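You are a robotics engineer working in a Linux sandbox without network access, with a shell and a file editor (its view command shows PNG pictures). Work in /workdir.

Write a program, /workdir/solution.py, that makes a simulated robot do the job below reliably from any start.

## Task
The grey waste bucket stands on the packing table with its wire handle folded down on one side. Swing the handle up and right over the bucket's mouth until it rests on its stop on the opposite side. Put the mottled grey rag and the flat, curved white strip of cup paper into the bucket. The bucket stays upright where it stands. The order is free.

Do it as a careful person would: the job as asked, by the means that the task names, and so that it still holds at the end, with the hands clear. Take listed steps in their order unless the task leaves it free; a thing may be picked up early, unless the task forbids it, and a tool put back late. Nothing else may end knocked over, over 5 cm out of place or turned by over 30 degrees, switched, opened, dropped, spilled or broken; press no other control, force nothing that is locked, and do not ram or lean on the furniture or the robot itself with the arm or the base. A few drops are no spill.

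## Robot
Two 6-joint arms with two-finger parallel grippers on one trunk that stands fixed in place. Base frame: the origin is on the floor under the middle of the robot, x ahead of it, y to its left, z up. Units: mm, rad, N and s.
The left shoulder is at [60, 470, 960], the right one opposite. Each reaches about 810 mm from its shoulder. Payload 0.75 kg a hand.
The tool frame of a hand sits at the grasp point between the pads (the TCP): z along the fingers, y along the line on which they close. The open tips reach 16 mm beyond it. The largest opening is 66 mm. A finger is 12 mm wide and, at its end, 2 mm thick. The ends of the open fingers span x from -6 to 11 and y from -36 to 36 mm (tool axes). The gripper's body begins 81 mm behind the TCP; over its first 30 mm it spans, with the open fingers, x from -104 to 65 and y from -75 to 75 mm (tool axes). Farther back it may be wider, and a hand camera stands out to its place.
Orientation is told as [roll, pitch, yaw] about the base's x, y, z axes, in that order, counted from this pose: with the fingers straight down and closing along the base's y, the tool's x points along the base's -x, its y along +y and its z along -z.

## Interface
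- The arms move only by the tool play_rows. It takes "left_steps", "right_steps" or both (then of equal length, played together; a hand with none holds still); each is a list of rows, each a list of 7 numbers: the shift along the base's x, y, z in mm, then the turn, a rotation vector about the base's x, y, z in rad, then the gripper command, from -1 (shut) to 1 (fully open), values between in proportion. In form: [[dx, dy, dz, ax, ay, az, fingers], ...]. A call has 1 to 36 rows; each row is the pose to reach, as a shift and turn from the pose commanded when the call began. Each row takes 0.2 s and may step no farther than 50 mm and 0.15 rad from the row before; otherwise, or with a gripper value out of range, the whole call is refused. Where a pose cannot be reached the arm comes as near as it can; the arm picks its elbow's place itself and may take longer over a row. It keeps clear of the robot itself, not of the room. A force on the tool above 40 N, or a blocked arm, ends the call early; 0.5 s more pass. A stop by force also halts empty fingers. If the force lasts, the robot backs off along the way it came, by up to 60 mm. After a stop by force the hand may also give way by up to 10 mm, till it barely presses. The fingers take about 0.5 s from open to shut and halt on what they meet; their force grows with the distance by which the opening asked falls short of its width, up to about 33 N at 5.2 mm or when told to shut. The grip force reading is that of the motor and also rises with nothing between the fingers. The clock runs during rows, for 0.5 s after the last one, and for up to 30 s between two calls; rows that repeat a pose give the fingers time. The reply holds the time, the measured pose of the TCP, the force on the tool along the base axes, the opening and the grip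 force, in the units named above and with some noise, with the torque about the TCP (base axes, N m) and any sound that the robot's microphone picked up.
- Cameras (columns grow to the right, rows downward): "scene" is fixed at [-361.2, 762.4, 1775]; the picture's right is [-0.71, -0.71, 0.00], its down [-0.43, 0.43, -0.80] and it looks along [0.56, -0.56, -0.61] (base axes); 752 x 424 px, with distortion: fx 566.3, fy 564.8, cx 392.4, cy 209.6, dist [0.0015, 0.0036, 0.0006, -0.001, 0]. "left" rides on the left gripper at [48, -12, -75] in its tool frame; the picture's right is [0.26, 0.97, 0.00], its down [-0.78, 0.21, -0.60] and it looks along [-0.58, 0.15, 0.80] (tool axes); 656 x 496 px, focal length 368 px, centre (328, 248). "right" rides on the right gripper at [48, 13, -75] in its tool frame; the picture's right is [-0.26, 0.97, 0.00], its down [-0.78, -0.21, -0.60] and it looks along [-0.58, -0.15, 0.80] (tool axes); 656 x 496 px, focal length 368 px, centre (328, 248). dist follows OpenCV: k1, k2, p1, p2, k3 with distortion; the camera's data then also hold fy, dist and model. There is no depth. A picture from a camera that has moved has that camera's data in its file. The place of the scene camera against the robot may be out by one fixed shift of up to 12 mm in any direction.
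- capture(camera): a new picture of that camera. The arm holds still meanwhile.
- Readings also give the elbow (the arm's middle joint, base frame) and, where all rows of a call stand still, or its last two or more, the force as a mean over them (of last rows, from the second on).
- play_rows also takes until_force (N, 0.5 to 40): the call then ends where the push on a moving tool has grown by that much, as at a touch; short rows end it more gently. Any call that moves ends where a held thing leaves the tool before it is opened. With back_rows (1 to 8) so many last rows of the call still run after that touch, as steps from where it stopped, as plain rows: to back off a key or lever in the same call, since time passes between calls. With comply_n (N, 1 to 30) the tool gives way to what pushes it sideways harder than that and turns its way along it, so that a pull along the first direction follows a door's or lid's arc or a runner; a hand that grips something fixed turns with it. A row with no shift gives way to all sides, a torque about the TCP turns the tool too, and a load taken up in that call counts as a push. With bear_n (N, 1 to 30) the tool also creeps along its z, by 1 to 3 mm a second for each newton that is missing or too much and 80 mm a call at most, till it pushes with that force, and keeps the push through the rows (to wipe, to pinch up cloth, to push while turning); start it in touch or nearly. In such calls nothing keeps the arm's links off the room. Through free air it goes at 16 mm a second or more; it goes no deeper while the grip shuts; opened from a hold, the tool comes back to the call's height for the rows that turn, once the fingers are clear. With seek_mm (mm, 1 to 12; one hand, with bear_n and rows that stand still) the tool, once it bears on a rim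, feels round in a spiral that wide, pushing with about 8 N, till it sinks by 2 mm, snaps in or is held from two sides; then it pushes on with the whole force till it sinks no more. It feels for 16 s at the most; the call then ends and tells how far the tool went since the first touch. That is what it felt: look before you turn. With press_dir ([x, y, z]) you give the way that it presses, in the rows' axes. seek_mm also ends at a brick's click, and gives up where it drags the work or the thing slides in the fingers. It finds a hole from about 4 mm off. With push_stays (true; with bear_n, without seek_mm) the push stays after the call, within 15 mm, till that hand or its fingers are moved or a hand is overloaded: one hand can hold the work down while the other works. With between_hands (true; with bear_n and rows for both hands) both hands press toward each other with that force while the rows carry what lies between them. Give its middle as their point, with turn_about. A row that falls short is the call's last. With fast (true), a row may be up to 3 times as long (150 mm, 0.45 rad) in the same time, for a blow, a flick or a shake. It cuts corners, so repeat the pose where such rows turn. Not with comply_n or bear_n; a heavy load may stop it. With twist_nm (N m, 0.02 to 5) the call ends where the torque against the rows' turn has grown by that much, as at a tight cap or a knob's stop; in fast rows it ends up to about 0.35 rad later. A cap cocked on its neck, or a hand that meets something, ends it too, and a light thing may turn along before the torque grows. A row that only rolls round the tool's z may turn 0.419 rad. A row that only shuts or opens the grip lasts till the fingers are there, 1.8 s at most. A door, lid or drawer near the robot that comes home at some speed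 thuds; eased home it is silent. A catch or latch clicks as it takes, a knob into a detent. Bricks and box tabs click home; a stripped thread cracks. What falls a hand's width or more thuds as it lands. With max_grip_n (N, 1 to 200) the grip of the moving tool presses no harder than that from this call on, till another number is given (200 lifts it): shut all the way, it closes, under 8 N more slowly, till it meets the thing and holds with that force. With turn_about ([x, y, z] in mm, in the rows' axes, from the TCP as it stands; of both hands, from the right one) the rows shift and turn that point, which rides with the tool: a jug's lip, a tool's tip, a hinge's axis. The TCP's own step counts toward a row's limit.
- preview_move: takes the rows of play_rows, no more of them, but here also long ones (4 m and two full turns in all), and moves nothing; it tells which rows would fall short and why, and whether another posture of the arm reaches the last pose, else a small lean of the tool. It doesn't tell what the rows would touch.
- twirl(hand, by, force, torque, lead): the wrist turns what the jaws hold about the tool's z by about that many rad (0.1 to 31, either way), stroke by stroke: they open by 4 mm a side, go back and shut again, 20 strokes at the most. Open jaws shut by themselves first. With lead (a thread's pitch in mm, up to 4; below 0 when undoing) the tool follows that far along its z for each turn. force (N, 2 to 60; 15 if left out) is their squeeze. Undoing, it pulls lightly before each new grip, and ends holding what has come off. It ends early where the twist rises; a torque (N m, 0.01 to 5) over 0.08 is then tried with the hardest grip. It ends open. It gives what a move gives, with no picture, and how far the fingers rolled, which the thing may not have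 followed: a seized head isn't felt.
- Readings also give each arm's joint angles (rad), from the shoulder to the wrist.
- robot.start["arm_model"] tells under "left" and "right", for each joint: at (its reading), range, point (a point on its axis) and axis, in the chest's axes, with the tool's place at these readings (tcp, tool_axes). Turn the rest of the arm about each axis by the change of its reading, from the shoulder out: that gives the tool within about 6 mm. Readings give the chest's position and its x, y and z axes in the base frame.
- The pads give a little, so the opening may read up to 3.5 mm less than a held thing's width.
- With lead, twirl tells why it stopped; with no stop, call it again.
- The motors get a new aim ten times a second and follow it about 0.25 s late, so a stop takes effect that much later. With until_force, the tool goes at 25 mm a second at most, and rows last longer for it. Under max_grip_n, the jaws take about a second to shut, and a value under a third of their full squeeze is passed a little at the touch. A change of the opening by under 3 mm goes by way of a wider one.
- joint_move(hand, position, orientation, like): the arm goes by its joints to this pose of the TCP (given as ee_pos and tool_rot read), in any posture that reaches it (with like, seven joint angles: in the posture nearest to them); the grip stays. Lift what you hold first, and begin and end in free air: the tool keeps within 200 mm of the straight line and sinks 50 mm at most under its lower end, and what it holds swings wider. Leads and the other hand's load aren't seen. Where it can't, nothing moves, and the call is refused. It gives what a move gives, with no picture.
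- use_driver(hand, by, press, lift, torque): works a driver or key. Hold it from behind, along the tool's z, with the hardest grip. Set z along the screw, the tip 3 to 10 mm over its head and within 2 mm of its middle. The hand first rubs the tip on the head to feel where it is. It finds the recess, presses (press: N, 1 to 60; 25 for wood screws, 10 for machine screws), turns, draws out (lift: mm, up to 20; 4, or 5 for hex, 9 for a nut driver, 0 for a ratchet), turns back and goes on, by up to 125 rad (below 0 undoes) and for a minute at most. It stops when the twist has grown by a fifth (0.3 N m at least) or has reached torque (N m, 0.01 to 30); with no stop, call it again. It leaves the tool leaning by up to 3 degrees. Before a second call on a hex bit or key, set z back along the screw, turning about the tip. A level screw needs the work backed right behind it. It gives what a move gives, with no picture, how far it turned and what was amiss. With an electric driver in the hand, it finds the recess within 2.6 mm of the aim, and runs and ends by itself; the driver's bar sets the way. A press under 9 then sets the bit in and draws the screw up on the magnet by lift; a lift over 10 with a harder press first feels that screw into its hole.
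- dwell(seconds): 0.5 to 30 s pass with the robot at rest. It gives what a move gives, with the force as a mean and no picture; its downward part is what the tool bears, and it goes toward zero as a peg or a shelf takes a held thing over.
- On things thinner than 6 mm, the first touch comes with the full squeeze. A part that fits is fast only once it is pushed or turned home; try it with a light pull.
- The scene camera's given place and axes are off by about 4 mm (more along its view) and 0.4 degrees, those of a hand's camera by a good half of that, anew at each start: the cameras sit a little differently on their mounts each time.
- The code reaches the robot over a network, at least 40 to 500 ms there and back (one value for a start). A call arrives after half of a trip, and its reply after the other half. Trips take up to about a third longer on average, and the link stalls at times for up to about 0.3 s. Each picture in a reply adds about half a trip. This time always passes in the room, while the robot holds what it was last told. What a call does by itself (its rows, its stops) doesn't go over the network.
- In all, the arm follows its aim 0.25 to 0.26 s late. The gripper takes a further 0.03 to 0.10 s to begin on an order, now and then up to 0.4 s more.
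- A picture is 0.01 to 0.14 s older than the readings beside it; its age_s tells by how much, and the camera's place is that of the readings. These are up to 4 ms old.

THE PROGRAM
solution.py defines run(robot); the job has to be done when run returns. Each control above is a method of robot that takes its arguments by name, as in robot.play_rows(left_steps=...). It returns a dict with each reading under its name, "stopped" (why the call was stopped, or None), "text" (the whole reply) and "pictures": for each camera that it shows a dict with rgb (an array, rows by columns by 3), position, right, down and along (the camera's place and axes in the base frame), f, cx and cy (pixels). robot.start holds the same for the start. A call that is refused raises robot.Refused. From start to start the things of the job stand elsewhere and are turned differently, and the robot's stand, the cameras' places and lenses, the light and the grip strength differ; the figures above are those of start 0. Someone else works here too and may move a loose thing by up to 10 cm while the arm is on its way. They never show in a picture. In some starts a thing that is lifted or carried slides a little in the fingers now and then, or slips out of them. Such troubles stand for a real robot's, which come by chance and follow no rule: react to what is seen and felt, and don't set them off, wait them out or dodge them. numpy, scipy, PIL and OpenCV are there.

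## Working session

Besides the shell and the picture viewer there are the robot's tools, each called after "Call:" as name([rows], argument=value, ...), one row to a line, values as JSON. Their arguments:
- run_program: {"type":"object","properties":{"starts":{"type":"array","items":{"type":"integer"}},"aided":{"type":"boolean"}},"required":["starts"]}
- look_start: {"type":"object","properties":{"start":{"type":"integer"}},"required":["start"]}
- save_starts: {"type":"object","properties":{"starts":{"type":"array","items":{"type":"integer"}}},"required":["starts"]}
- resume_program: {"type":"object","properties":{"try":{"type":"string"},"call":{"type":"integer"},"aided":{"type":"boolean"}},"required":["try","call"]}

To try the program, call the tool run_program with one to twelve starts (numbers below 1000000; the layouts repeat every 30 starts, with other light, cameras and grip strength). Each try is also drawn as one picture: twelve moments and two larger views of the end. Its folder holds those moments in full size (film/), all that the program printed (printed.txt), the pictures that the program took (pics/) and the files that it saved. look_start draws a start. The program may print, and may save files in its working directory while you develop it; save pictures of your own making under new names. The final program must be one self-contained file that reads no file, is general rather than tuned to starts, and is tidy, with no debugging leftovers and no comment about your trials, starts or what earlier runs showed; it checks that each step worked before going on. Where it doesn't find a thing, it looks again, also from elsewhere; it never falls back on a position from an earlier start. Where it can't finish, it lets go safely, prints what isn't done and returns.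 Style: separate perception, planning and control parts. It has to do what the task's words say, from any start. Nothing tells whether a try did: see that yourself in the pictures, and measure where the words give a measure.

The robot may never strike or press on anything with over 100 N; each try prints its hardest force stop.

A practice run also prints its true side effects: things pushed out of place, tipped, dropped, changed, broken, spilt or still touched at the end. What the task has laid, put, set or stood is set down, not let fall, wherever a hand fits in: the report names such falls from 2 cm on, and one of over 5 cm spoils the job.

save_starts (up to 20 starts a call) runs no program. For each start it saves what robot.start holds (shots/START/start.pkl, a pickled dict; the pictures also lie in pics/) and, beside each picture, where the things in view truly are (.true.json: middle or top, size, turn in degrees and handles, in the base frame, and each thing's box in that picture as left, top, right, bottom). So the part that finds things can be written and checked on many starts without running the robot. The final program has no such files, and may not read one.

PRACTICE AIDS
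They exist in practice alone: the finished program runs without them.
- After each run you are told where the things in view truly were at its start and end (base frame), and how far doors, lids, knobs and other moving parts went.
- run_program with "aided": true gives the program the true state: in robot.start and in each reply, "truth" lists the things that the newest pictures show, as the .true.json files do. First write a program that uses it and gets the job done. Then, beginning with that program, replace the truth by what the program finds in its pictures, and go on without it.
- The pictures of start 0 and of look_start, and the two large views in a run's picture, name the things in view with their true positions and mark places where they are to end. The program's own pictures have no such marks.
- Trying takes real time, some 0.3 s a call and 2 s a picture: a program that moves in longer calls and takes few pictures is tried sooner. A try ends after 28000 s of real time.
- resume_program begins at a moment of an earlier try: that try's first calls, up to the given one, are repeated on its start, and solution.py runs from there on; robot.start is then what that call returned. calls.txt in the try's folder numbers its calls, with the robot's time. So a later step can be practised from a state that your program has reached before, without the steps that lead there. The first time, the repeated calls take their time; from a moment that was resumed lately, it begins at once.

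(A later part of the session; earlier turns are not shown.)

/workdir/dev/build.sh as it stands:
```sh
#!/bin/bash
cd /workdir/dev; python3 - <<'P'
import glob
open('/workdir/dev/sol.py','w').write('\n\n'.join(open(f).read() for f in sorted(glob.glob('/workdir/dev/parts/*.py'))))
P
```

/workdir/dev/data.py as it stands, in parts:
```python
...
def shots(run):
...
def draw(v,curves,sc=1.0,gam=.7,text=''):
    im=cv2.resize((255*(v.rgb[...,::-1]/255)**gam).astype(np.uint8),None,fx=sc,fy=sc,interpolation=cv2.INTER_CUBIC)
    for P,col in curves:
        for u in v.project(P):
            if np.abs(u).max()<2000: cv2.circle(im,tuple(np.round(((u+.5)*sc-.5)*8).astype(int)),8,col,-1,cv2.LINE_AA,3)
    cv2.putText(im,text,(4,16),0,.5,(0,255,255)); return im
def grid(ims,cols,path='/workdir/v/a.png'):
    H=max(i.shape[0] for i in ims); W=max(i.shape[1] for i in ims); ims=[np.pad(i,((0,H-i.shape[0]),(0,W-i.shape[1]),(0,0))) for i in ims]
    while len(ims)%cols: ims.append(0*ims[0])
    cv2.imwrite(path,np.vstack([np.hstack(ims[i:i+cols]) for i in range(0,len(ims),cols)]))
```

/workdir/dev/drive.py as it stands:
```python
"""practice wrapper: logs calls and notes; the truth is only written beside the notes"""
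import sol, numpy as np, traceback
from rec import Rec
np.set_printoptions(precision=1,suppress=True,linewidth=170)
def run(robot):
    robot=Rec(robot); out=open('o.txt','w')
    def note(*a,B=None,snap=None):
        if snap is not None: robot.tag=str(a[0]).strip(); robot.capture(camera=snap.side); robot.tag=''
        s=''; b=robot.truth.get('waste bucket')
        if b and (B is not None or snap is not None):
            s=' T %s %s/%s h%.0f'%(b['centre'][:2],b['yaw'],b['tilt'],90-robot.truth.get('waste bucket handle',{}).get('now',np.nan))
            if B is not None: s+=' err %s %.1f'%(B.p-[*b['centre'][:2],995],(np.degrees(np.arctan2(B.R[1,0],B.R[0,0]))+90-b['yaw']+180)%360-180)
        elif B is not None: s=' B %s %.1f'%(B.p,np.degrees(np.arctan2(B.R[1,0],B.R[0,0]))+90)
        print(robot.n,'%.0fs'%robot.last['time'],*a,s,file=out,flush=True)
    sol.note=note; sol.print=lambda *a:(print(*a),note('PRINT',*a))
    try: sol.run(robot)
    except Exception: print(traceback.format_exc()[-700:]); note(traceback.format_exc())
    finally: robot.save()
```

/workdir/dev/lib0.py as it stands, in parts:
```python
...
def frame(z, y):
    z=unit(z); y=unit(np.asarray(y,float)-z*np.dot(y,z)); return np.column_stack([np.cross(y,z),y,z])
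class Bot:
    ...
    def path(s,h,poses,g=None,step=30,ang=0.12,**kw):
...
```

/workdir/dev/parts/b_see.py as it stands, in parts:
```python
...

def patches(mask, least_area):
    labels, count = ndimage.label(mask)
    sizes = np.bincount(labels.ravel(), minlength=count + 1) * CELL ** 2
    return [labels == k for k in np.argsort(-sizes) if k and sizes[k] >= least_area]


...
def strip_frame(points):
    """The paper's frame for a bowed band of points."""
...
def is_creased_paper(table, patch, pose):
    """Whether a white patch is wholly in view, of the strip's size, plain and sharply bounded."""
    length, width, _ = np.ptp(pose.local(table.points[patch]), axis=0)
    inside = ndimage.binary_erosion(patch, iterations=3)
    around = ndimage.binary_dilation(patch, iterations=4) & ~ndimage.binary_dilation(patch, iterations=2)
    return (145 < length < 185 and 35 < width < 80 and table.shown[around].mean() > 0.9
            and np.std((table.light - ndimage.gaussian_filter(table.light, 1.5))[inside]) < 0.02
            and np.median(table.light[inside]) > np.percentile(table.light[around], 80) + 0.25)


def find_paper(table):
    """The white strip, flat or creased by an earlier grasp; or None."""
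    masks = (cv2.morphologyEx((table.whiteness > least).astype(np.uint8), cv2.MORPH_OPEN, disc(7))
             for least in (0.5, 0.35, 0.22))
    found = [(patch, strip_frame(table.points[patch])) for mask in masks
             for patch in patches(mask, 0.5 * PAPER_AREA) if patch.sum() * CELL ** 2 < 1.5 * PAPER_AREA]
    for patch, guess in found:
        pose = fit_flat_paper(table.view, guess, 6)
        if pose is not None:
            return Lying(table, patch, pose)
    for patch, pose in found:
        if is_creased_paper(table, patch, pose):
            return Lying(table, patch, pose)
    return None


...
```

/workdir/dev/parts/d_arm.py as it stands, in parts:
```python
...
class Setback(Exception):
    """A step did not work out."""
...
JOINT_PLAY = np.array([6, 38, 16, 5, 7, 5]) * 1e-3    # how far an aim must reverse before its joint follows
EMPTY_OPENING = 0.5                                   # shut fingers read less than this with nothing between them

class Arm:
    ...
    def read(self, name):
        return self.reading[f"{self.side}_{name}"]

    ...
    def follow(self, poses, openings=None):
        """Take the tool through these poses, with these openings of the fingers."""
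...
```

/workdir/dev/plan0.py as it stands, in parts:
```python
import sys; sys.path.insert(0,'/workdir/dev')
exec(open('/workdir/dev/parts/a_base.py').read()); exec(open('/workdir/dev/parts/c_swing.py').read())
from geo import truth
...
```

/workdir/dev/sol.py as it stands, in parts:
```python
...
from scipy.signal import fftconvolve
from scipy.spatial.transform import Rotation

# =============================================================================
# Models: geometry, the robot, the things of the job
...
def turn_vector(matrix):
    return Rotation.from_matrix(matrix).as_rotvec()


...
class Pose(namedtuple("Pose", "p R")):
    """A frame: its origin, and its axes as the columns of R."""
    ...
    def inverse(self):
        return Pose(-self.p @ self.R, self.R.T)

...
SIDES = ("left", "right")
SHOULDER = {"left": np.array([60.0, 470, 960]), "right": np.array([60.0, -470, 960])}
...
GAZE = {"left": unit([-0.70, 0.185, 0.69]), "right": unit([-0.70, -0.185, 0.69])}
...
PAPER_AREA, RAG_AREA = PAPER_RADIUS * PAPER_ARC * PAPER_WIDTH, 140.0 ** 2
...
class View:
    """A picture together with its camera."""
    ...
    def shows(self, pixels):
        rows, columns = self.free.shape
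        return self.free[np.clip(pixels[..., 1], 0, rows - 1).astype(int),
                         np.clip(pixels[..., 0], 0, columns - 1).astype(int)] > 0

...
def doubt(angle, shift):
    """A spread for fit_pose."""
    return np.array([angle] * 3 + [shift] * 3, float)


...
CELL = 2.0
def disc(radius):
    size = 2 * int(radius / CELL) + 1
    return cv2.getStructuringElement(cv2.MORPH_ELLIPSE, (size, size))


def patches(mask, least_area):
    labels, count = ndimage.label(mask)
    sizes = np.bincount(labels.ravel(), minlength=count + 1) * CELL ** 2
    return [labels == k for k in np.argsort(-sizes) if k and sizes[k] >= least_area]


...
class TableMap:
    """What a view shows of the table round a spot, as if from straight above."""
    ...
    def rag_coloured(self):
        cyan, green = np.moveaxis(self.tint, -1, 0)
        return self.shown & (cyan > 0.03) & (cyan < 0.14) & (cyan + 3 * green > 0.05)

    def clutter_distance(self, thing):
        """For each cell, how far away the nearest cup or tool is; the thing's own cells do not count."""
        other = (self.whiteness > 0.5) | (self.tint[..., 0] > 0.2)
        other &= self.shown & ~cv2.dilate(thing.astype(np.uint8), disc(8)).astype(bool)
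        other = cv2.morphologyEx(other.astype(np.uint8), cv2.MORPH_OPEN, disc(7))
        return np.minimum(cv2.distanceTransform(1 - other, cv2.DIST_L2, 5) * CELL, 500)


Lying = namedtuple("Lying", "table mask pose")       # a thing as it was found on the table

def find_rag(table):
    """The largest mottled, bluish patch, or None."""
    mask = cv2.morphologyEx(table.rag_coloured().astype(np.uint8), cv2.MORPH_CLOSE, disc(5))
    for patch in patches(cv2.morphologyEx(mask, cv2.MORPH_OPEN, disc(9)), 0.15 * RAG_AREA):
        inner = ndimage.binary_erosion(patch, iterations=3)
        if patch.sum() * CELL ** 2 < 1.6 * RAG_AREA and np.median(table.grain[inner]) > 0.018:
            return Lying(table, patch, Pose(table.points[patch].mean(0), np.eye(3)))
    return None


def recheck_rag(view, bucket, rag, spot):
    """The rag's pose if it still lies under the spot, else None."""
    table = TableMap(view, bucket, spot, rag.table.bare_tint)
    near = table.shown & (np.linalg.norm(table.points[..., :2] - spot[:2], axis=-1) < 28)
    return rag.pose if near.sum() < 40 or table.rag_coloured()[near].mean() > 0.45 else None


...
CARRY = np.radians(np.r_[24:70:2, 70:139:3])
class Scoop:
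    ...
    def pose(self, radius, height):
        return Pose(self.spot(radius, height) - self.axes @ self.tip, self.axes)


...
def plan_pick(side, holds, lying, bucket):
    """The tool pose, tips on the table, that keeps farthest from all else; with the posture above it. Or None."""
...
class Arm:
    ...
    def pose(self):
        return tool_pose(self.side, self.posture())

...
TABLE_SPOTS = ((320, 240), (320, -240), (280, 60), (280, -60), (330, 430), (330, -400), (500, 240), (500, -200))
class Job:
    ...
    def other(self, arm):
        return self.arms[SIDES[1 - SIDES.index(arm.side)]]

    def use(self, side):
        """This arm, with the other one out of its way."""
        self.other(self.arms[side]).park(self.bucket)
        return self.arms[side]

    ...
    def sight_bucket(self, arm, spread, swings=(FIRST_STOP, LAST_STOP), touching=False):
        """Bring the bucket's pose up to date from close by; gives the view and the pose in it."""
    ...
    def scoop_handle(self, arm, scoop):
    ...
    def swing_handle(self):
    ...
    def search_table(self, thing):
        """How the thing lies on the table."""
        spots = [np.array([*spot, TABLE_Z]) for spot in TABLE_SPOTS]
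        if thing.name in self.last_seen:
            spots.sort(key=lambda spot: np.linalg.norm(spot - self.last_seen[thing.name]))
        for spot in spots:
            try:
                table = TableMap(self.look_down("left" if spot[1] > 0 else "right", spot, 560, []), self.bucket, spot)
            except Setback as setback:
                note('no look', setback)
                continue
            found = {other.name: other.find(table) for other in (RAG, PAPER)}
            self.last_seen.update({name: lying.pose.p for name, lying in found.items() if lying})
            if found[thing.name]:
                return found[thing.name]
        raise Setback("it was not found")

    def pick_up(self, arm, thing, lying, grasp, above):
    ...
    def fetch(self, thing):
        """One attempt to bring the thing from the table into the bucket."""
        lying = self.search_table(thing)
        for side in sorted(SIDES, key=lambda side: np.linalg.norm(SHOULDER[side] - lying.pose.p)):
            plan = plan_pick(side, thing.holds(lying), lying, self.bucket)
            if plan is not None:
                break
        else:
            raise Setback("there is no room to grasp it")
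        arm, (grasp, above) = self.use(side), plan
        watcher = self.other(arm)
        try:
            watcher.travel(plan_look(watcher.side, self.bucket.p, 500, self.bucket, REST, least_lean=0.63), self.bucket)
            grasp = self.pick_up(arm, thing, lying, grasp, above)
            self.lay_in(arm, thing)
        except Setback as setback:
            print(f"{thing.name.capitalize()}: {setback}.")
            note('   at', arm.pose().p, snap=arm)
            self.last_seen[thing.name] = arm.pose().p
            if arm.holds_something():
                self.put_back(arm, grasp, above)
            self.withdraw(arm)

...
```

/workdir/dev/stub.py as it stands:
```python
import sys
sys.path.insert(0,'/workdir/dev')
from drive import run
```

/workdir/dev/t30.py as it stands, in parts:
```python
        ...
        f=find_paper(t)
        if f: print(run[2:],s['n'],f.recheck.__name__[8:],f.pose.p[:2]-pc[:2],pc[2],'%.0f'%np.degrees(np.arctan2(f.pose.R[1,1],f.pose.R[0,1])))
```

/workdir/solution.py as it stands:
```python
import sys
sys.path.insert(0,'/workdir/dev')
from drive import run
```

```bash
cd /workdir/dev; grep -vE "search|inner|cal |lower" ../runs/014_start124/o.txt | cut -c1-170 | sed -n '16,24p'; cat > t32.py <<'E'
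from data import *
import sol
sol.note=lambda *a,**k:None
S=shots('014_start124'); ims=[]
for s in S:
    if 40<s['n']<50:
        v=View(s['pic'],s['side'])
        if s['side']=='right' and v.frame.p[2]>1150:
            t=TableMap(v,s['B'],np.array([320,-240,750.])); r=find_rag(t)
            print(s['n'],r and r.pose.p)
            if r:
                c=t.clutter_distance(r.mask)
                im=np.dstack([np.clip(np.exp(t.light),0,255)*t.shown]*3).astype(np.uint8); im[r.mask,1]=200; im[c==0,2]=255;im[c==0,0]=0
                ims+= [draw(v,[],1.0,1.0),cv2.resize(im[::-1,::-1],None,fx=1.8,fy=1.8)]
grid(ims,2)
E
python3 t32.py
```

```text
39 74s sight 0.77 jump [ 0.9 -0.2 -0.8] h 0.00/0.80  T [472.0, 66.0] 70.0/0 h183 err [-7.6 -2.2 -2. ] -2.0
39 74s PRINT Done: swing the handle over. 
42 81s PRINT NOT DONE: put the rag into the bucket (there is no room to grasp it). 
45 86s pick paper strip [376.6 300.3 752.5] [346.  339.1 768.5] [ 0.  0. -1.] [-0.7 -0.7  0. ] 
55 100s    STOP stopped in row 2 (left hand): the held thing left the tool; the commanded pose is now the  [2.7, -0.8, 1.4] 
57 105s    pinch [380.2 296.6 751.4] [ 0.   2.8 -0.2] 1.1 
58 107s    width 1.1 32.9 
62 121s    carrying 1.1 [ 440.    85.3 1096.6]  T [472.0, 66.0] 70.0/0 h183
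63 121s over right [460.   67.7 994.3]  T [472.0, 66.0] 70.0/0 h183 err [-12.    1.7   0. ] -2.0Traceback (most recent call last):
  File "/workdir/dev/t32.py", line 15, in <module>
    grid(ims,2)
    ~~~~^^^^^^^
  File "/workdir/dev/data.py", line 24, in grid
    H=max(i.shape[0] for i in ims); W=max(i.shape[1] for i in ims); ims=[np.pad(i,((0,H-i.shape[0]),(0,W-i.shape[1]),(0,0))) for i in ims]
ValueError: max() iterable argument is empty
```

View /workdir/v/a.png

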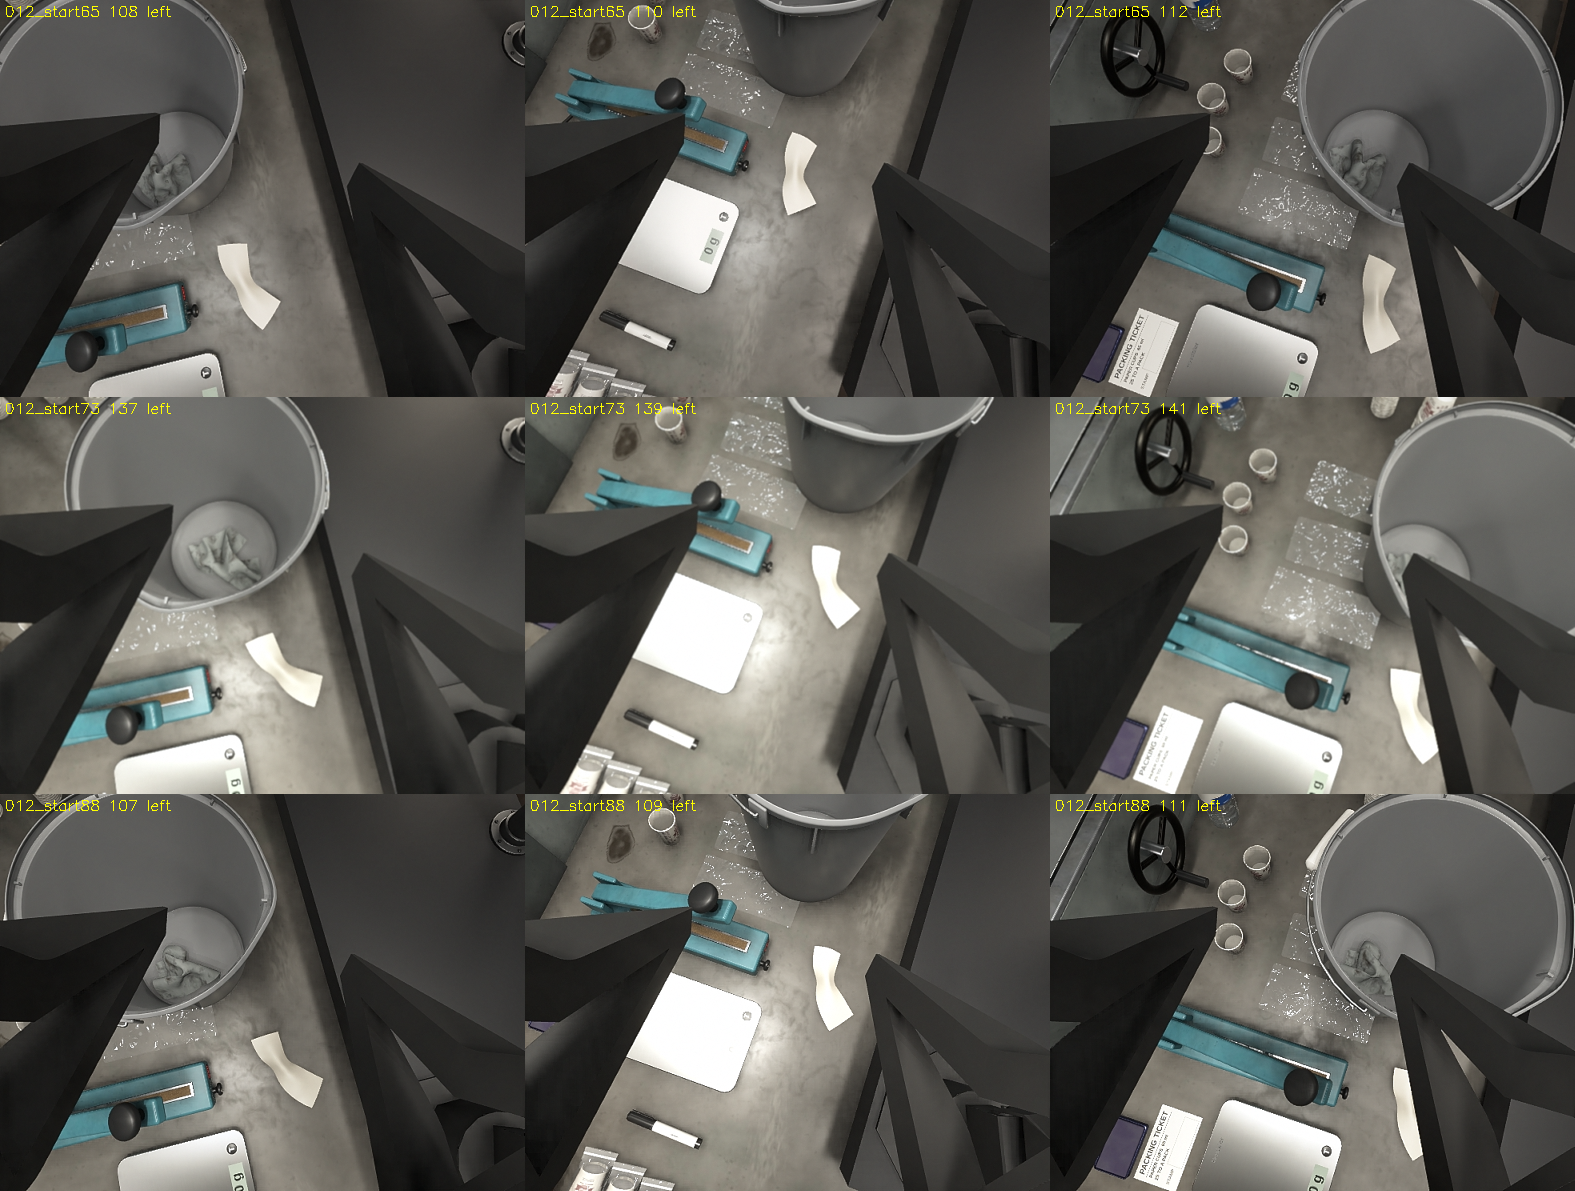

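```bash
cd /workdir/dev; grep -h "width" ../runs/01[24]*/o.txt | awk '{print $4"/"$5}' | sort -n | tr '\n' ' '; cat > t32.py <<'E'
from data import *
import sol
sol.note=lambda *a,**k:None
S=shots('014_start124'); ims=[]
for s in S:
    if 39<s['n']<44:
        v=View(s['pic'],s['side']); print(s['n'],s['side'],v.frame.p)
        t=TableMap(v,s['B'],np.array([320,-240,750.])); r=find_rag(t)
        print(s['n'],r and r.pose.p)
        ims.append(draw(v,[],0.8,1.0))
        if r:
            c=t.clutter_distance(r.mask)
            im=np.dstack([np.clip(np.exp(t.light),0,255)*t.shown]*3).astype(np.uint8); im[r.mask,1]=200; im[c==0,2]=255;im[c==0,0]=0
            ims+= [cv2.resize(im[::-1,::-1],None,fx=1.5,fy=1.5)]
grid(ims,3)
E
python3 t32.py
```

```text
0.0/16.5 0.0/18.6 0.0/19.0 0.0/19.1 0.0/21.1 0.0/23.8 0.0/24.0 0.0/24.3 0.0/25.0 0.1/20.4 0.1/20.5 0.1/20.8 0.1/21.0 0.1/21.2 0.1/22.2 0.1/22.2 0.2/19.4 0.2/19.5 0.5/0.1 0.5/0.1 1.1/32.9 1.3/2.9 1.3/27.0 1.3/8.7 1.4/29.8 1.5/25.7 1.6/24.0 1.7/26.9 1.9/26.8 2.0/33.0 2.0/4.0 2.1/23.7 2.1/24.2 2.3/21.3 2.3/3.0 2.3/4.0 2.3/9.2 2.4/7.7 2.8/10.7 2.9/6.5 3.6/2.5 4.9/3.4 5.6/2.8 6.2/3.4 6.2/8.0 42 left [ 325.8  240.9 1297.2]
42 [ 318.8 -199.2  750. ]
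```

View /workdir/v/a.png

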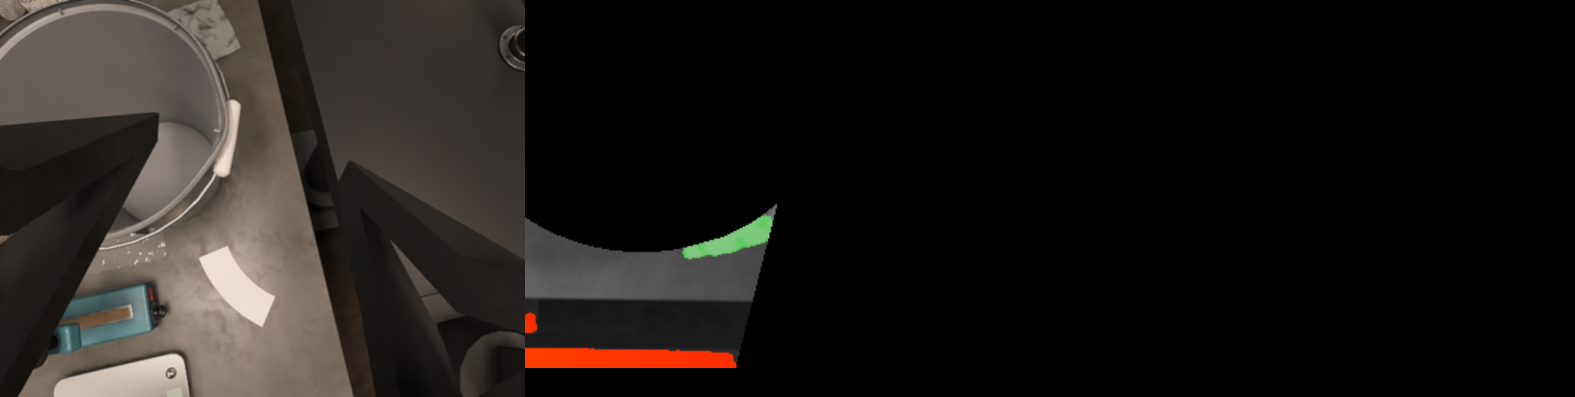

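```bash
cd /workdir/dev; cat > t32.py <<'E'
from data import *
import sol,os
sol.note=lambda *a,**k:None
ims=[]
runs=[r for r in sorted(os.listdir('/workdir/runs')) if r[:3] in('009','011','012','014') and os.path.exists(f'/workdir/runs/{r}/log.pkl')]
for run in runs:
    for s in shots(run):
        v=View(s['pic'],s['side'])
        if s['B'] is None or v.frame.p[2]<1150: continue
        g=s['tool'].R@GAZE[s['side']]
        spot=v.frame.p+g*(750-v.frame.p[2])/g[2]
        d=[np.linalg.norm(spot[:2]-q) for q in np.array(TABLE_SPOTS)]
        if min(d)>45: continue
        spot=np.array([*TABLE_SPOTS[np.argmin(d)],750.])
        t=TableMap(v,s['B'],spot); r=find_rag(t); c=s['truth']['cotton rag']['centre']
        if r:
            inner=ndimage.binary_erosion(r.mask,iterations=3); ring=ndimage.binary_dilation(r.mask,iterations=4)&~r.mask
            ok=np.linalg.norm(r.pose.p[:2]-c[:2])<50
            print(run[1:],s['n'],spot[:2],'ok ' if ok else 'BAD',r.pose.p[:2]-c[:2],'A%.2f hid%.2f grain%.3f cyan%.3f green%.3f skew %.2f'%(r.mask.sum()*4/RAG_AREA,1-t.shown[ring].mean(),np.median(t.grain[inner]),*np.median(t.tint[inner],0),__import__('scipy.stats').stats.skew((t.light-ndimage.gaussian_filter(t.light,4))[inner])))
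            if not ok:
                ims.append(draw(v,[(t.points[r.mask][::12],(0,255,0))],0.7,1.0))
        elif abs(spot[1]-c[1])<150 and np.linalg.norm(np.array(c[:2])-s['B'].p[:2])>130: print(run[1:],s['n'],spot[:2],'MISSED')
grid(ims,3)
E
python3 t32.py
```

```text
09_start1 57 [ 320. -240.] ok  [-24.   -1.8] A1.01 hid0.00 grain0.042 cyan0.062 green0.009 skew -1.13
09_start2 49 [ 320. -240.] ok  [-7.6 26.9] A1.00 hid0.00 grain0.043 cyan0.064 green0.007 skew -1.44
11_start62 52 [ 320. -240.] ok  [-2.5 25.6] A1.01 hid0.00 grain0.042 cyan0.064 green0.008 skew -1.52
11_start63 45 [ 320. -240.] ok  [ 13.1 -11. ] A0.94 hid0.00 grain0.043 cyan0.064 green0.008 skew -1.33
11_start77 7 [500. 240.] BAD [179.1 713.5] A0.15 hid0.00 grain0.062 cyan0.065 green0.014 skew 0.87
11_start77 45 [ 320. -240.] ok  [-9.9 10.1] A1.04 hid0.00 grain0.041 cyan0.067 green0.008 skew -1.47
11_start84 45 [ 320. -240.] ok  [ 1.9 33.9] A1.16 hid0.00 grain0.033 cyan0.064 green0.008 skew -1.41
12_start65 19 [ 320. -240.] ok  [-0.  -3.5] A0.97 hid0.00 grain0.044 cyan0.066 green0.008 skew -1.54
12_start65 47 [ 320. -240.] ok  [6.5 1.4] A0.80 hid0.00 grain0.057 cyan0.065 green0.008 skew -2.33
12_start65 123 [ 330. -400.] BAD [  66.1 -595.9] A0.30 hid0.28 grain0.109 cyan0.099 green0.041 skew -0.42
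12_start73 19 [ 320. -240.] ok  [19.3 15.4] A1.00 hid0.00 grain0.044 cyan0.065 green0.009 skew -1.39
12_start73 47 [ 320. -240.] ok  [4.7 3.4] A0.65 hid0.00 grain0.060 cyan0.065 green0.010 skew -0.88
12_start88 19 [ 320. -240.] ok  [ 0.2 18.8] A1.08 hid0.00 grain0.044 cyan0.073 green0.009 skew -1.36
12_start88 47 [ 320. -240.] ok  [-1.5 16. ] A0.81 hid0.00 grain0.067 cyan0.074 green0.010 skew -1.50
12_start88 182 [ 330. -400.] BAD [ 111.4 -548.5] A0.20 hid0.26 grain0.086 cyan0.095 green0.053 skew -0.28
14_start120 45 [ 320. -240.] ok  [ 15.  -20.6] A0.95 hid0.00 grain0.048 cyan0.061 green0.010 skew -1.18
14_start121 45 [ 320. -240.] ok  [-23.4  -7.9] A1.02 hid0.00 grain0.044 cyan0.065 green0.009 skew -1.54
14_start124 42 [320. 240.] BAD [226.9 640.8] A0.19 hid0.00 grain0.031 cyan0.069 green-0.002 skew 1.11
14_start124 44 [320. 240.] BAD [226.  639.2] A0.17 hid0.00 grain0.035 cyan0.069 green-0.003 skew 1.36
14_start125 45 [ 320. -240.] ok  [ 2.7 -6.8] A0.97 hid0.00 grain0.040 cyan0.068 green0.008 skew -1.38
14_start126 45 [ 320. -240.] ok  [-29.9  13.2] A1.08 hid0.00 grain0.045 cyan0.065 green0.010 skew -1.20
14_start127 45 [ 320. -240.] ok  [ 3.9 -0.2] A0.98 hid0.00 grain0.047 cyan0.065 green0.008 skew -0.84
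14_start128 45 [ 320. -240.] ok  [-10.8  15.5] A1.00 hid0.00 grain0.043 cyan0.069 green0.007 skew -1.37
14_start129 45 [ 320. -240.] ok  [22.4  2.3] A0.95 hid0.00 grain0.042 cyan0.062 green0.009 skew -1.21
```

View /workdir/v/a.png

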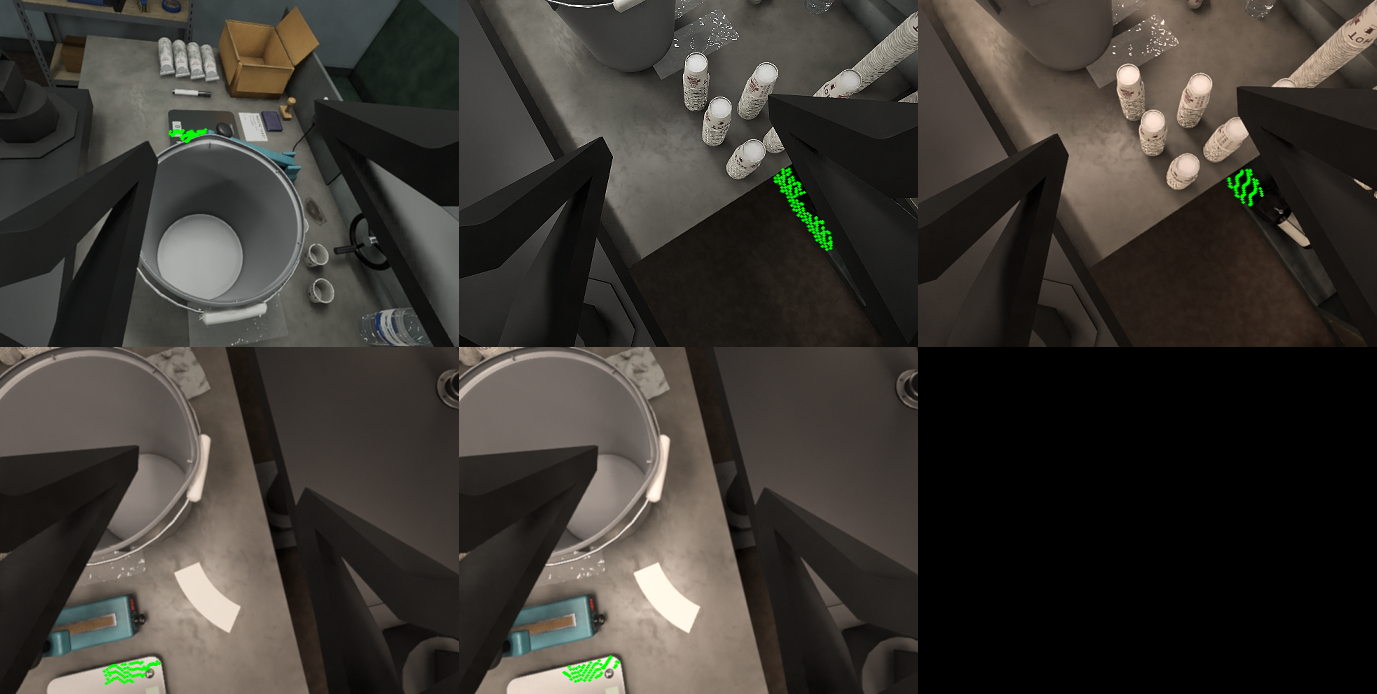

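```bash
cd /workdir/dev; python3 - <<'E'
p='parts/b_see.py'; s=open(p).read()
a=s.index('def find_rag'); b=s.index('def recheck_rag')
s=s[:a]+'''def find_rag(table):
    """The largest pale, bluish patch with dark mottles, or None."""
    mask = cv2.morphologyEx(table.rag_coloured().astype(np.uint8), cv2.MORPH_CLOSE, disc(5))
    for patch in patches(cv2.morphologyEx(mask, cv2.MORPH_OPEN, disc(9)), 0.25 * RAG_AREA):
        inner = ndimage.binary_erosion(patch, iterations=3)
        mottles = (table.light - ndimage.gaussian_filter(table.light, 4))[inner]
        if (patch.sum() * CELL ** 2 < 1.6 * RAG_AREA and np.median(table.grain[inner]) > 0.018
                and skew(mottles) < -0.2 and np.median(table.light[inner]) > np.median(table.light[table.shown]) - 0.3):
            return Lying(table, patch, Pose(table.points[patch].mean(0), np.eye(3)))
    return None


'''+s[b:]
open(p,'w').write(s)
p='parts/a_base.py'; s=open(p).read()
s=s.replace('from scipy.spatial.transform import Rotation\n','from scipy.spatial.transform import Rotation\nfrom scipy.stats import skew\n')
open(p,'w').write(s)
p='parts/d_arm.py'; s=open(p).read()
s=s.replace('EMPTY_OPENING = 0.5 ','EMPTY_OPENING = 0.65')
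open(p,'w').write(s)
p='parts/e_job.py'; s=open(p).read()
s=s.replace('''        """How the thing lies on the table."""''','''        """Look over the table from place after place; yields the thing wherever it shows."""''')
s=s.replace('''                return found[thing.name]
        raise Setback("it was not found")
''','''                yield found[thing.name]

    def choose_grasp(self, thing):
        """How the thing lies, the side of the arm for it, its grasp and the posture above that."""
        for lying in self.search_table(thing):
            for side in sorted(SIDES, key=lambda side: np.linalg.norm(SHOULDER[side] - lying.pose.p)):
                plan = plan_pick(side, thing.holds(lying), lying, self.bucket)
                if plan is not None:
                    return lying, side, *plan
            note('no room', lying.pose.p)
        raise Setback("it was not found within reach")
''')
a=s.index('        lying = self.search_table(thing)\n'); b=s.index('        watcher = self.other(arm)\n        try')
s=s[:a]+'''        lying, side, grasp, above = self.choose_grasp(thing)
        arm = self.use(side)
'''+s[b:]
open(p,'w').write(s)
E
./build.sh; cat > t33.py <<'E'
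from data import *
import sol,os
sol.note=lambda *a,**k:None
runs=[r for r in sorted(os.listdir('/workdir/runs')) if r[:3] in('008','009','011','012','014') and os.path.exists(f'/workdir/runs/{r}/log.pkl')]
n=0;good=[]
for run in runs:
    for s in shots(run):
        v=View(s['pic'],s['side'])
        if s['B'] is None or v.frame.p[2]<1150 or 'cotton rag' not in s['truth']: continue
        g=s['tool'].R@GAZE[s['side']]
        spot=v.frame.p+g*(750-v.frame.p[2])/g[2]
        if not(200<spot[0]<560 and abs(spot[1])<470): continue
        n+=1
        t=TableMap(v,s['B'],spot); r=find_rag(t); c=s['truth']['cotton rag']['centre']
        if r:
            inner=ndimage.binary_erosion(r.mask,iterations=3)
            ok=np.linalg.norm(r.pose.p[:2]-c[:2])<70
            f=(r.mask.sum()*4/RAG_AREA,skew((t.light-ndimage.gaussian_filter(t.light,4))[inner]),np.median(t.light[inner])-np.median(t.light[t.shown]))
            if ok: good.append(f)
            else: print(run[1:],s['n'],spot[:2],'BAD',r.pose.p[:2]-c[:2],np.array(f))
        elif np.linalg.norm(spot[:2]-c[:2])<110 and np.linalg.norm(np.array(c[:2])-s['B'].p[:2])>130: print(run[1:],s['n'],spot[:2],'MISSED')
print(n,len(good),np.percentile(good,[0,10,50,100],axis=0).round(2).tolist())
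E
python3 t33.py
cat > exp6.py <<'E'
"""practice only: the carry in small steps, with the truth logged"""
import sol, drive, numpy as np
from sol import *
def run(robot):
    def run2(robot):
        job=Job(robot)
        def crank(self,arm,swing):
            self.scoop_handle(arm,swing.lift)
            for part in np.array_split(CARRY,16):
                poses,openings=zip(*map(swing.carry,part))
                arm.follow([self.bucket@p for p in poses],openings)
                e=(self.bucket@poses[-1]).inverse()@arm.pose()
                sol.note('carry %.0f'%np.degrees(part[-1]),e.p,np.degrees(turn_vector(e.R)),arm.read('opening'),snap=arm)
            self.sight_bucket(arm,doubt(0.02,5),[],touching=True)
            raise KeyboardInterrupt
        Job.crank_handle=crank
        try: job.swing_handle()
        except KeyboardInterrupt: pass
    sol.run=run2; drive.run(robot)
E
sed 's/from drive/from exp6/' stub.py > ../solution.py
```

```text
11_start63 65 [538.4 -76.9] BAD [ 156.4 -367.9] [ 0.3 -1.4 -0.1]
11_start77 65 [555.4  14.3] BAD [ 204.4 -349.7] [ 0.7 -0.4  0.4]
12_start73 66 [427.8 -58.9] BAD [ 140.6 -373.8] [ 0.3 -0.7  0.4]
12_start88 65 [538.6 -62. ] BAD [ 235.9 -357.5] [ 0.5 -0.5  0.7]
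14_start126 63 [ 509.3 -117.2] BAD [ 152.8 -381.1] [ 0.5 -0.6  0.4]
300 35 [[0.3, -2.36, 0.07], [0.54, -1.6, 0.27], [0.98, -1.4, 0.37], [1.16, -0.49, 0.44]]
```

Call:
run_program(starts=[125], aided=true)

```text
start 125: the program ran to its end; ended at 84 s after 61 calls; force stops 0; side effects: waste bucket/bail is still touched; picture: runs/015_start125/film.png
truly, at the start (base frame, mm): waste bucket handle middle [448.0, -92.0, 988.0], turned to 93.0 degrees (shut 93.0, open -93.0); cotton rag middle [310.0, -220.0, 753.0], its own corners [[229.0, -169.0, 751.0], [257.0, -307.0, 751.0], [388.0, -268.0, 756.0], [361.0, -134.0, 752.0]], 93% lying open; waste bucket middle [447.0, 41.0, 883.0], turned 1.0 degrees; paper cup blank middle [330.0, 300.0, 750.0], its own corners [[267.0, 335.0, 750.0], [334.0, 228.0, 750.0], [389.0, 238.0, 750.0], [300.0, 380.0, 750.0]], 100% lying open; top cup middle [480.0, -370.0, 876.0], turned -90.0 degrees; top cup middle [475.0, -280.0, 876.0], turned -23.0 degrees; counted cup stack middle [480.0, -370.0, 823.0], turned -90.0 degrees; top cup middle [580.0, -365.0, 876.0], turned 111.0 degrees; counted cup stack middle [475.0, -280.0, 823.0], turned -23.0 degrees; cup scale tare button middle [464.0, 415.0, 769.0], slid to -0.0 (shut 0.0, open 2.0); top cup middle [485.0, -190.0, 876.0], turned 44.0 degrees; top cup middle [575.0, -270.0, 876.0], turned 178.0 degrees; counted cup stack middle [580.0, -365.0, 823.0], turned 111.0 degrees; sealer timer dial middle [464.0, 314.0, 771.0], turned to 105.0 degrees (shut 0.0, open 245.0)
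truly, at the end (base frame, mm): waste bucket handle middle [449.0, 132.0, 1095.0], turned to -41.5 degrees (shut 93.0, open -93.0); cotton rag middle [310.0, -220.0, 753.0], its own corners [[229.0, -169.0, 751.0], [257.0, -307.0, 751.0], [388.0, -268.0, 756.0], [361.0, -134.0, 752.0]], 93% lying open; waste bucket middle [450.0, 44.0, 883.0], turned 0.0 degrees; paper cup blank middle [330.0, 300.0, 750.0], its own corners [[267.0, 335.0, 750.0], [334.0, 228.0, 750.0], [389.0, 238.0, 750.0], [300.0, 380.0, 750.0]], 100% lying open; top cup middle [480.0, -370.0, 876.0], turned -90.0 degrees; top cup middle [475.0, -280.0, 876.0], turned -23.0 degrees; counted cup stack middle [480.0, -370.0, 823.0], turned -90.0 degrees; top cup middle [485.0, -190.0, 876.0], turned 44.0 degrees; sealer arm middle [635.0, 300.0, 880.0], turned to 24.0 degrees (shut 24.0, open 0.0); top cup middle [580.0, -365.0, 876.0], turned 111.0 degrees; sealer timer dial middle [464.0, 314.0, 771.0], turned to 105.0 degrees (shut 0.0, open 245.0); plastic sleeve middle [555.0, 176.0, 750.0], its own corners [[665.0, 129.0, 750.0], [665.0, 223.0, 750.0], [450.0, 224.0, 750.0], [450.0, 130.0, 750.0]], 100% lying open; counted cup stack middle [485.0, -190.0, 823.0], turned 44.0 degrees; counted cup stack middle [475.0, -280.0, 823.0], turned -23.0 degrees; plastic sleeve middle [553.0, -60.0, 750.0], its own corners [[661.0, -111.0, 750.0], [664.0, -17.0, 750.0], [450.0, -9.0, 750.0], [446.0, -103.0, 750.0]], 100% lying open; top cup middle [575.0, -270.0, 876.0], turned 178.0 degrees
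truly, parts that move: waste bucket handle turns from 93 (shut) to -93 (open) degrees: 93 at the start, -41.5 to 93 on the way, -41.5 at the end; cup scale tare button slides from 0 (shut) to 2 (open) mm: -0 at the start, -0 to -0 on the way, -0 at the end; sealer timer dial turns from 0 (shut) to 245 (open) degrees: 105 at the start, 105 to 105 on the way, 105 at the end; sealer arm turns from 24 (shut) to 0 (open) degrees: 24 at the start, 24 to 24 on the way, 24 at the end
```

```bash
cd /workdir/dev; grep -E "carry|sight" ../runs/015_start125/o.txt | cut -c1-130 | tail -18; cat > t34.py <<'E'
from data import *
import sys
S=[s for s in shots(sys.argv[1]) if s['tag'].startswith('carry')]
grid([draw(View(s['pic'],s['side']),[],0.5,0.8,s['tag']+' h%.0f'%np.degrees(s['swing'])) for s in S],4)
E
python3 t34.py 015_start125
```

```text
28 55s sight 0.78 jump [ 0.1  0.1 -0.3] h 0.01/0.00  T [447.0, 41.0] 1.0/0 h19 err [-6.6  3.8 -0.9] 1.0
30 57s carry 28 [-1.1 -1.2  1.3] [ 0.  -0.1 -0.2] 65.9  T [450.0, 45.0] -1.0/0 h26
32 58s carry 34 [-0.  -1.3 -0.6] [ 0.2 -0.1 -0.1] 65.9  T [450.0, 45.0] -1.0/0 h32
34 60s carry 40 [ 1.3 -0.6  0.1] [-0.  -0.1 -0.1] 65.9  T [450.0, 45.0] -1.0/0 h38
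36 62s carry 46 [ 0.3 -1.6 -0.5] [0.2 0.4 0.2] 65.9  T [450.0, 45.0] -1.0/0 h44
38 64s carry 52 [ 0.3 -0.8  0.1] [ 0.1 -0.2  0.1] 57.9  T [450.0, 45.0] -1.0/0 h49
40 65s carry 58 [ 0.3 -0.  -0.6] [ 0.   0.4 -0.1] 51.7  T [450.0, 45.0] -1.0/0 h54
42 67s carry 64 [-0.1 -1.5  0.4] [-0.1 -0.2 -0.3] 45.8  T [450.0, 45.0] -1.0/0 h60
44 70s carry 70 [-0.1 -0.4 -0.3] [-0.  -0.1  0.1] 39.5  T [450.0, 45.0] -1.0/0 h65
46 71s carry 79 [-0.  -0.1 -0.3] [0.3 0.2 0.2] 33.9  T [450.0, 45.0] -1.0/0 h69
48 73s carry 88 [1.5 0.1 0.5] [-0.1 -0.2 -0.2] 33.9  T [450.0, 45.0] -1.0/0 h76
50 75s carry 97 [-0.5  0.2 -1. ] [ 0.1  0.2 -0.1] 33.9  T [450.0, 45.0] -1.0/0 h82
52 76s carry 106 [ 1.  -0.6 -0.2] [-0.2 -0.  -0.1] 33.9  T [450.0, 45.0] -1.0/0 h90
54 78s carry 115 [0.6 0.5 0.2] [0.2 0.  0.2] 40.8  T [450.0, 45.0] -1.0/0 h95
56 80s carry 124 [ 0.1 -0.2 -0.9] [-0.1 -0.   0. ] 51.8  T [450.0, 44.0] 0.0/0 h120
58 82s carry 130 [-0.2  0.3 -0. ] [-0.1 -0.1 -0.2] 59.5  T [450.0, 44.0] 0.0/0 h126
60 83s carry 136 [0.9 0.6 0.1] [0.1 0.2 0.1] 66.2  T [450.0, 44.0] 0.0/0 h131
61 83s sight 0.86 jump [ 1.7  4.3 -3.7] h 0.00/0.00  T [450.0, 44.0] 0.0/0 h131 err [-7.9  5.1 -4.7] 2.2
```

View /workdir/v/a.png

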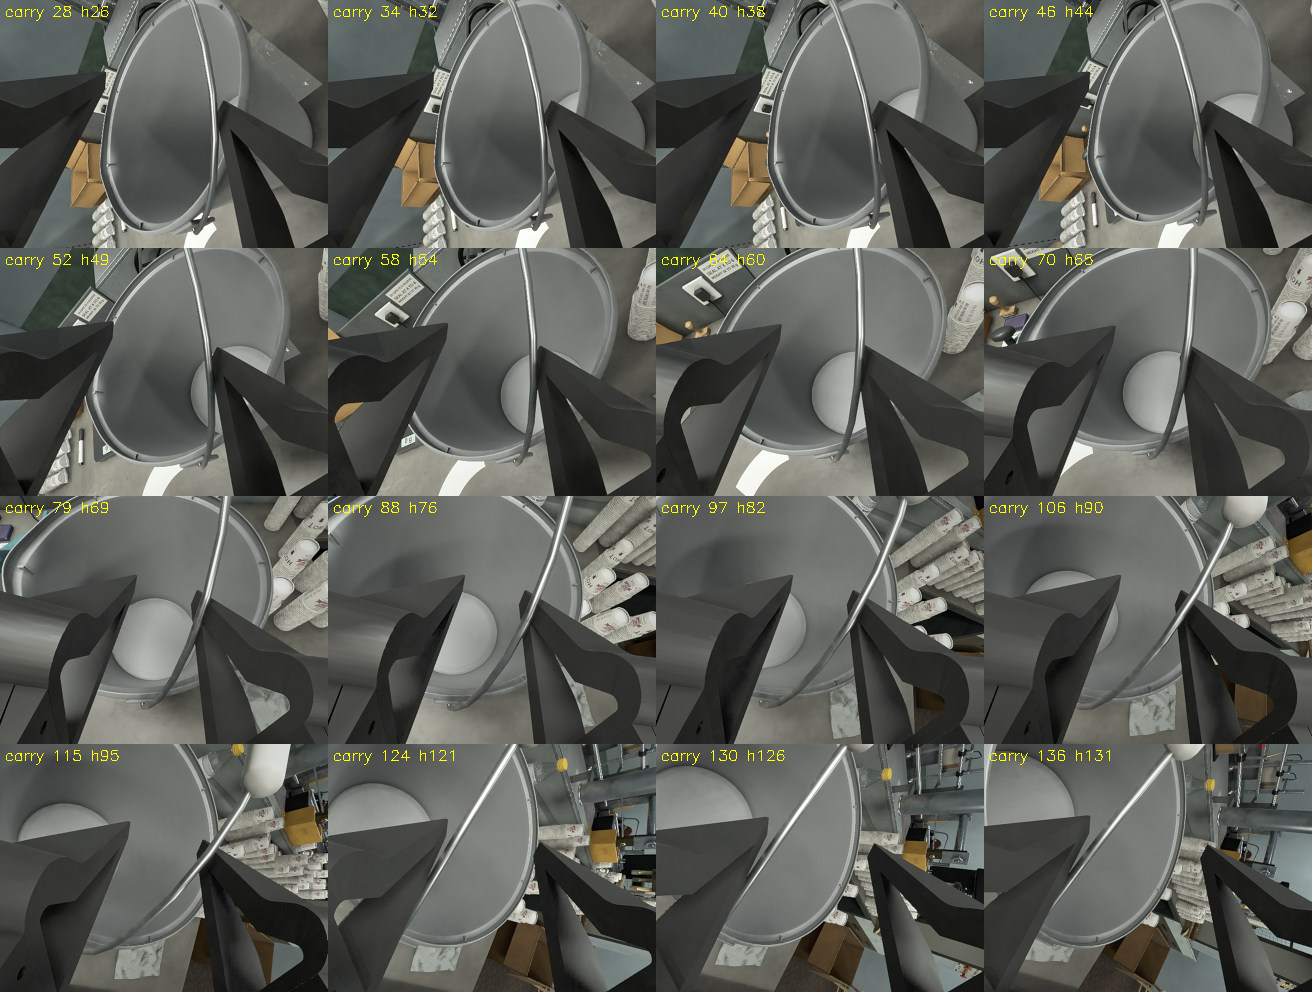

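```bash
cd /workdir/dev; cat > t35.py <<'E'
from data import *
import sol,os
sol.note=lambda *a,**k:None
runs=[r for r in sorted(os.listdir('/workdir/runs')) if r[:3] in('008','009','011','012','014') and os.path.exists(f'/workdir/runs/{r}/log.pkl')]
good=[];bad=[]
for run in runs:
    for s in shots(run):
        v=View(s['pic'],s['side'])
        if s['B'] is None or v.frame.p[2]<1150 or 'cotton rag' not in s['truth']: continue
        g=s['tool'].R@GAZE[s['side']]
        spot=v.frame.p+g*(750-v.frame.p[2])/g[2]
        if not(200<spot[0]<560 and abs(spot[1])<470): continue
        t=TableMap(v,s['B'],spot); c=s['truth']['cotton rag']['centre']
        mask = cv2.morphologyEx(t.rag_coloured().astype(np.uint8), cv2.MORPH_CLOSE, disc(5))
        for patch in patches(cv2.morphologyEx(mask, cv2.MORPH_OPEN, disc(9)), 0.15 * RAG_AREA):
            inner=ndimage.binary_erosion(patch,iterations=3)
            if patch.sum()*4>1.6*RAG_AREA or np.median(t.grain[inner])<0.018: continue
            around=ndimage.binary_dilation(patch,iterations=12)&~ndimage.binary_dilation(patch,iterations=6)&t.shown
            bare=(np.abs(t.tint[...,0])<0.025)&(t.grain<0.03)
            f=(patch.sum()*4/RAG_AREA,skew((t.light-ndimage.gaussian_filter(t.light,4))[inner]),np.median(t.light[inner])-np.median(t.light[around]),bare[around].mean(),np.median(t.grain[around]))
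            (good if np.linalg.norm(t.points[patch].mean(0)[:2]-c[:2])<70 else bad).append(f)
good=np.array(good);bad=np.array(bad)
np.set_printoptions(precision=3)
print(len(good),len(bad)); print(np.percentile(good,[0,5,20,50,100],axis=0)); print(bad[np.argsort(-bad[:,3])][:12])
E
python3 t35.py
```

```text
45 27
[[ 0.152 -2.357  0.141  0.056  0.011]
 [ 0.176 -1.741  0.211  0.173  0.011]
 [ 0.365 -1.506  0.25   0.533  0.012]
 [ 0.974 -1.334  0.31   0.615  0.019]
 [ 1.161  1.762  0.472  0.863  0.056]]
[[ 0.262  3.185  0.554  0.665  0.019]
 [ 0.299  0.362  0.383  0.517  0.026]
 [ 0.419 -0.53  -0.487  0.434  0.025]
 [ 0.248 -0.077 -0.614  0.362  0.032]
 [ 0.258  0.18  -0.628  0.349  0.029]
 [ 0.188  0.613 -0.705  0.344  0.033]
 [ 0.17   0.461 -0.583  0.332  0.042]
 [ 0.161  0.368 -1.04   0.299  0.043]
 [ 0.705  0.403 -0.423  0.239  0.048]
 [ 0.22   1.09   0.549  0.197  0.049]
 [ 0.28  -0.71   0.442  0.187  0.043]
 [ 0.192  1.244  0.492  0.169  0.053]]
```

```bash
cd /workdir/dev; python3 - <<'E'
p='parts/b_see.py'; s=open(p).read()
a=s.index('def find_rag'); b=s.index('def recheck_rag')
s=s[:a]+'''def border(patch, inner, outer):
    """The cells between these distances outside a patch."""
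    distance = ndimage.distance_transform_edt(~patch) * CELL
    return (distance > inner) & (distance <= outer)


def is_rag(table, patch):
    """Whether a bluish patch has dark mottles, is paler than its surroundings and lies on bare table."""
    inside, around = ndimage.binary_erosion(patch, iterations=3), border(patch, 11, 22) & table.shown
    bare = (np.abs(table.tint[..., 0]) < 0.025) & (table.grain < 0.03)
    return (around.any() and bare[around].mean() > 0.3 and np.median(table.grain[inside]) > 0.018
            and skew((table.light - ndimage.gaussian_filter(table.light, 4))[inside]) < -0.2
            and np.median(table.light[inside]) > np.median(table.light[around]))


def find_rag(table):
    """The rag, spread out or crumpled; or None."""
    mask = cv2.morphologyEx(table.rag_coloured().astype(np.uint8), cv2.MORPH_CLOSE, disc(5))
    for patch in patches(cv2.morphologyEx(mask, cv2.MORPH_OPEN, disc(9)), 0.22 * RAG_AREA, 1.6 * RAG_AREA):
        if is_rag(table, patch):
            return Lying(table, patch, Pose(table.points[patch].mean(0), np.eye(3)))
    return None


'''+s[b:]
s=s.replace('def patches(mask, least_area):','def patches(mask, least_area, most_area=np.inf):').replace('if k and sizes[k] >= least_area]','if k and least_area <= sizes[k] <= most_area]')
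s=s.replace('''    inside = ndimage.binary_erosion(patch, iterations=3)
    around = ndimage.binary_dilation(patch, iterations=4) & ~ndimage.binary_dilation(patch, iterations=2)
''','''    inside, around = ndimage.binary_erosion(patch, iterations=3), border(patch, 4, 8)
''')
s=s.replace('''    found = [(patch, strip_frame(table.points[patch])) for mask in masks
             for patch in patches(mask, 0.5 * PAPER_AREA) if patch.sum() * CELL ** 2 < 1.5 * PAPER_AREA]''','''    found = [(patch, strip_frame(table.points[patch]))
             for mask in masks for patch in patches(mask, 0.5 * PAPER_AREA, 1.5 * PAPER_AREA)]''')
open(p,'w').write(s)
E
./build.sh; python3 t33.py; python3 t30.py 2>&1 | tail -3; sed -i 's/f.recheck.__name__\[8:\],//' t30.py; python3 t30.py | wc -l;  cp stub.py ../solution.py
```

```text
300 35 [[0.3, -2.36, 0.07], [0.54, -1.6, 0.27], [0.98, -1.4, 0.37], [1.16, -0.49, 0.44]]
    if f: print(run[2:],s['n'],f.recheck.__name__[8:],f.pose.p[:2]-pc[:2],pc[2],'%.0f'%np.degrees(np.arctan2(f.pose.R[1,1],f.pose.R[0,1])))
                               ^^^^^^^^^
AttributeError: 'Lying' object has no attribute 'recheck'
47
```

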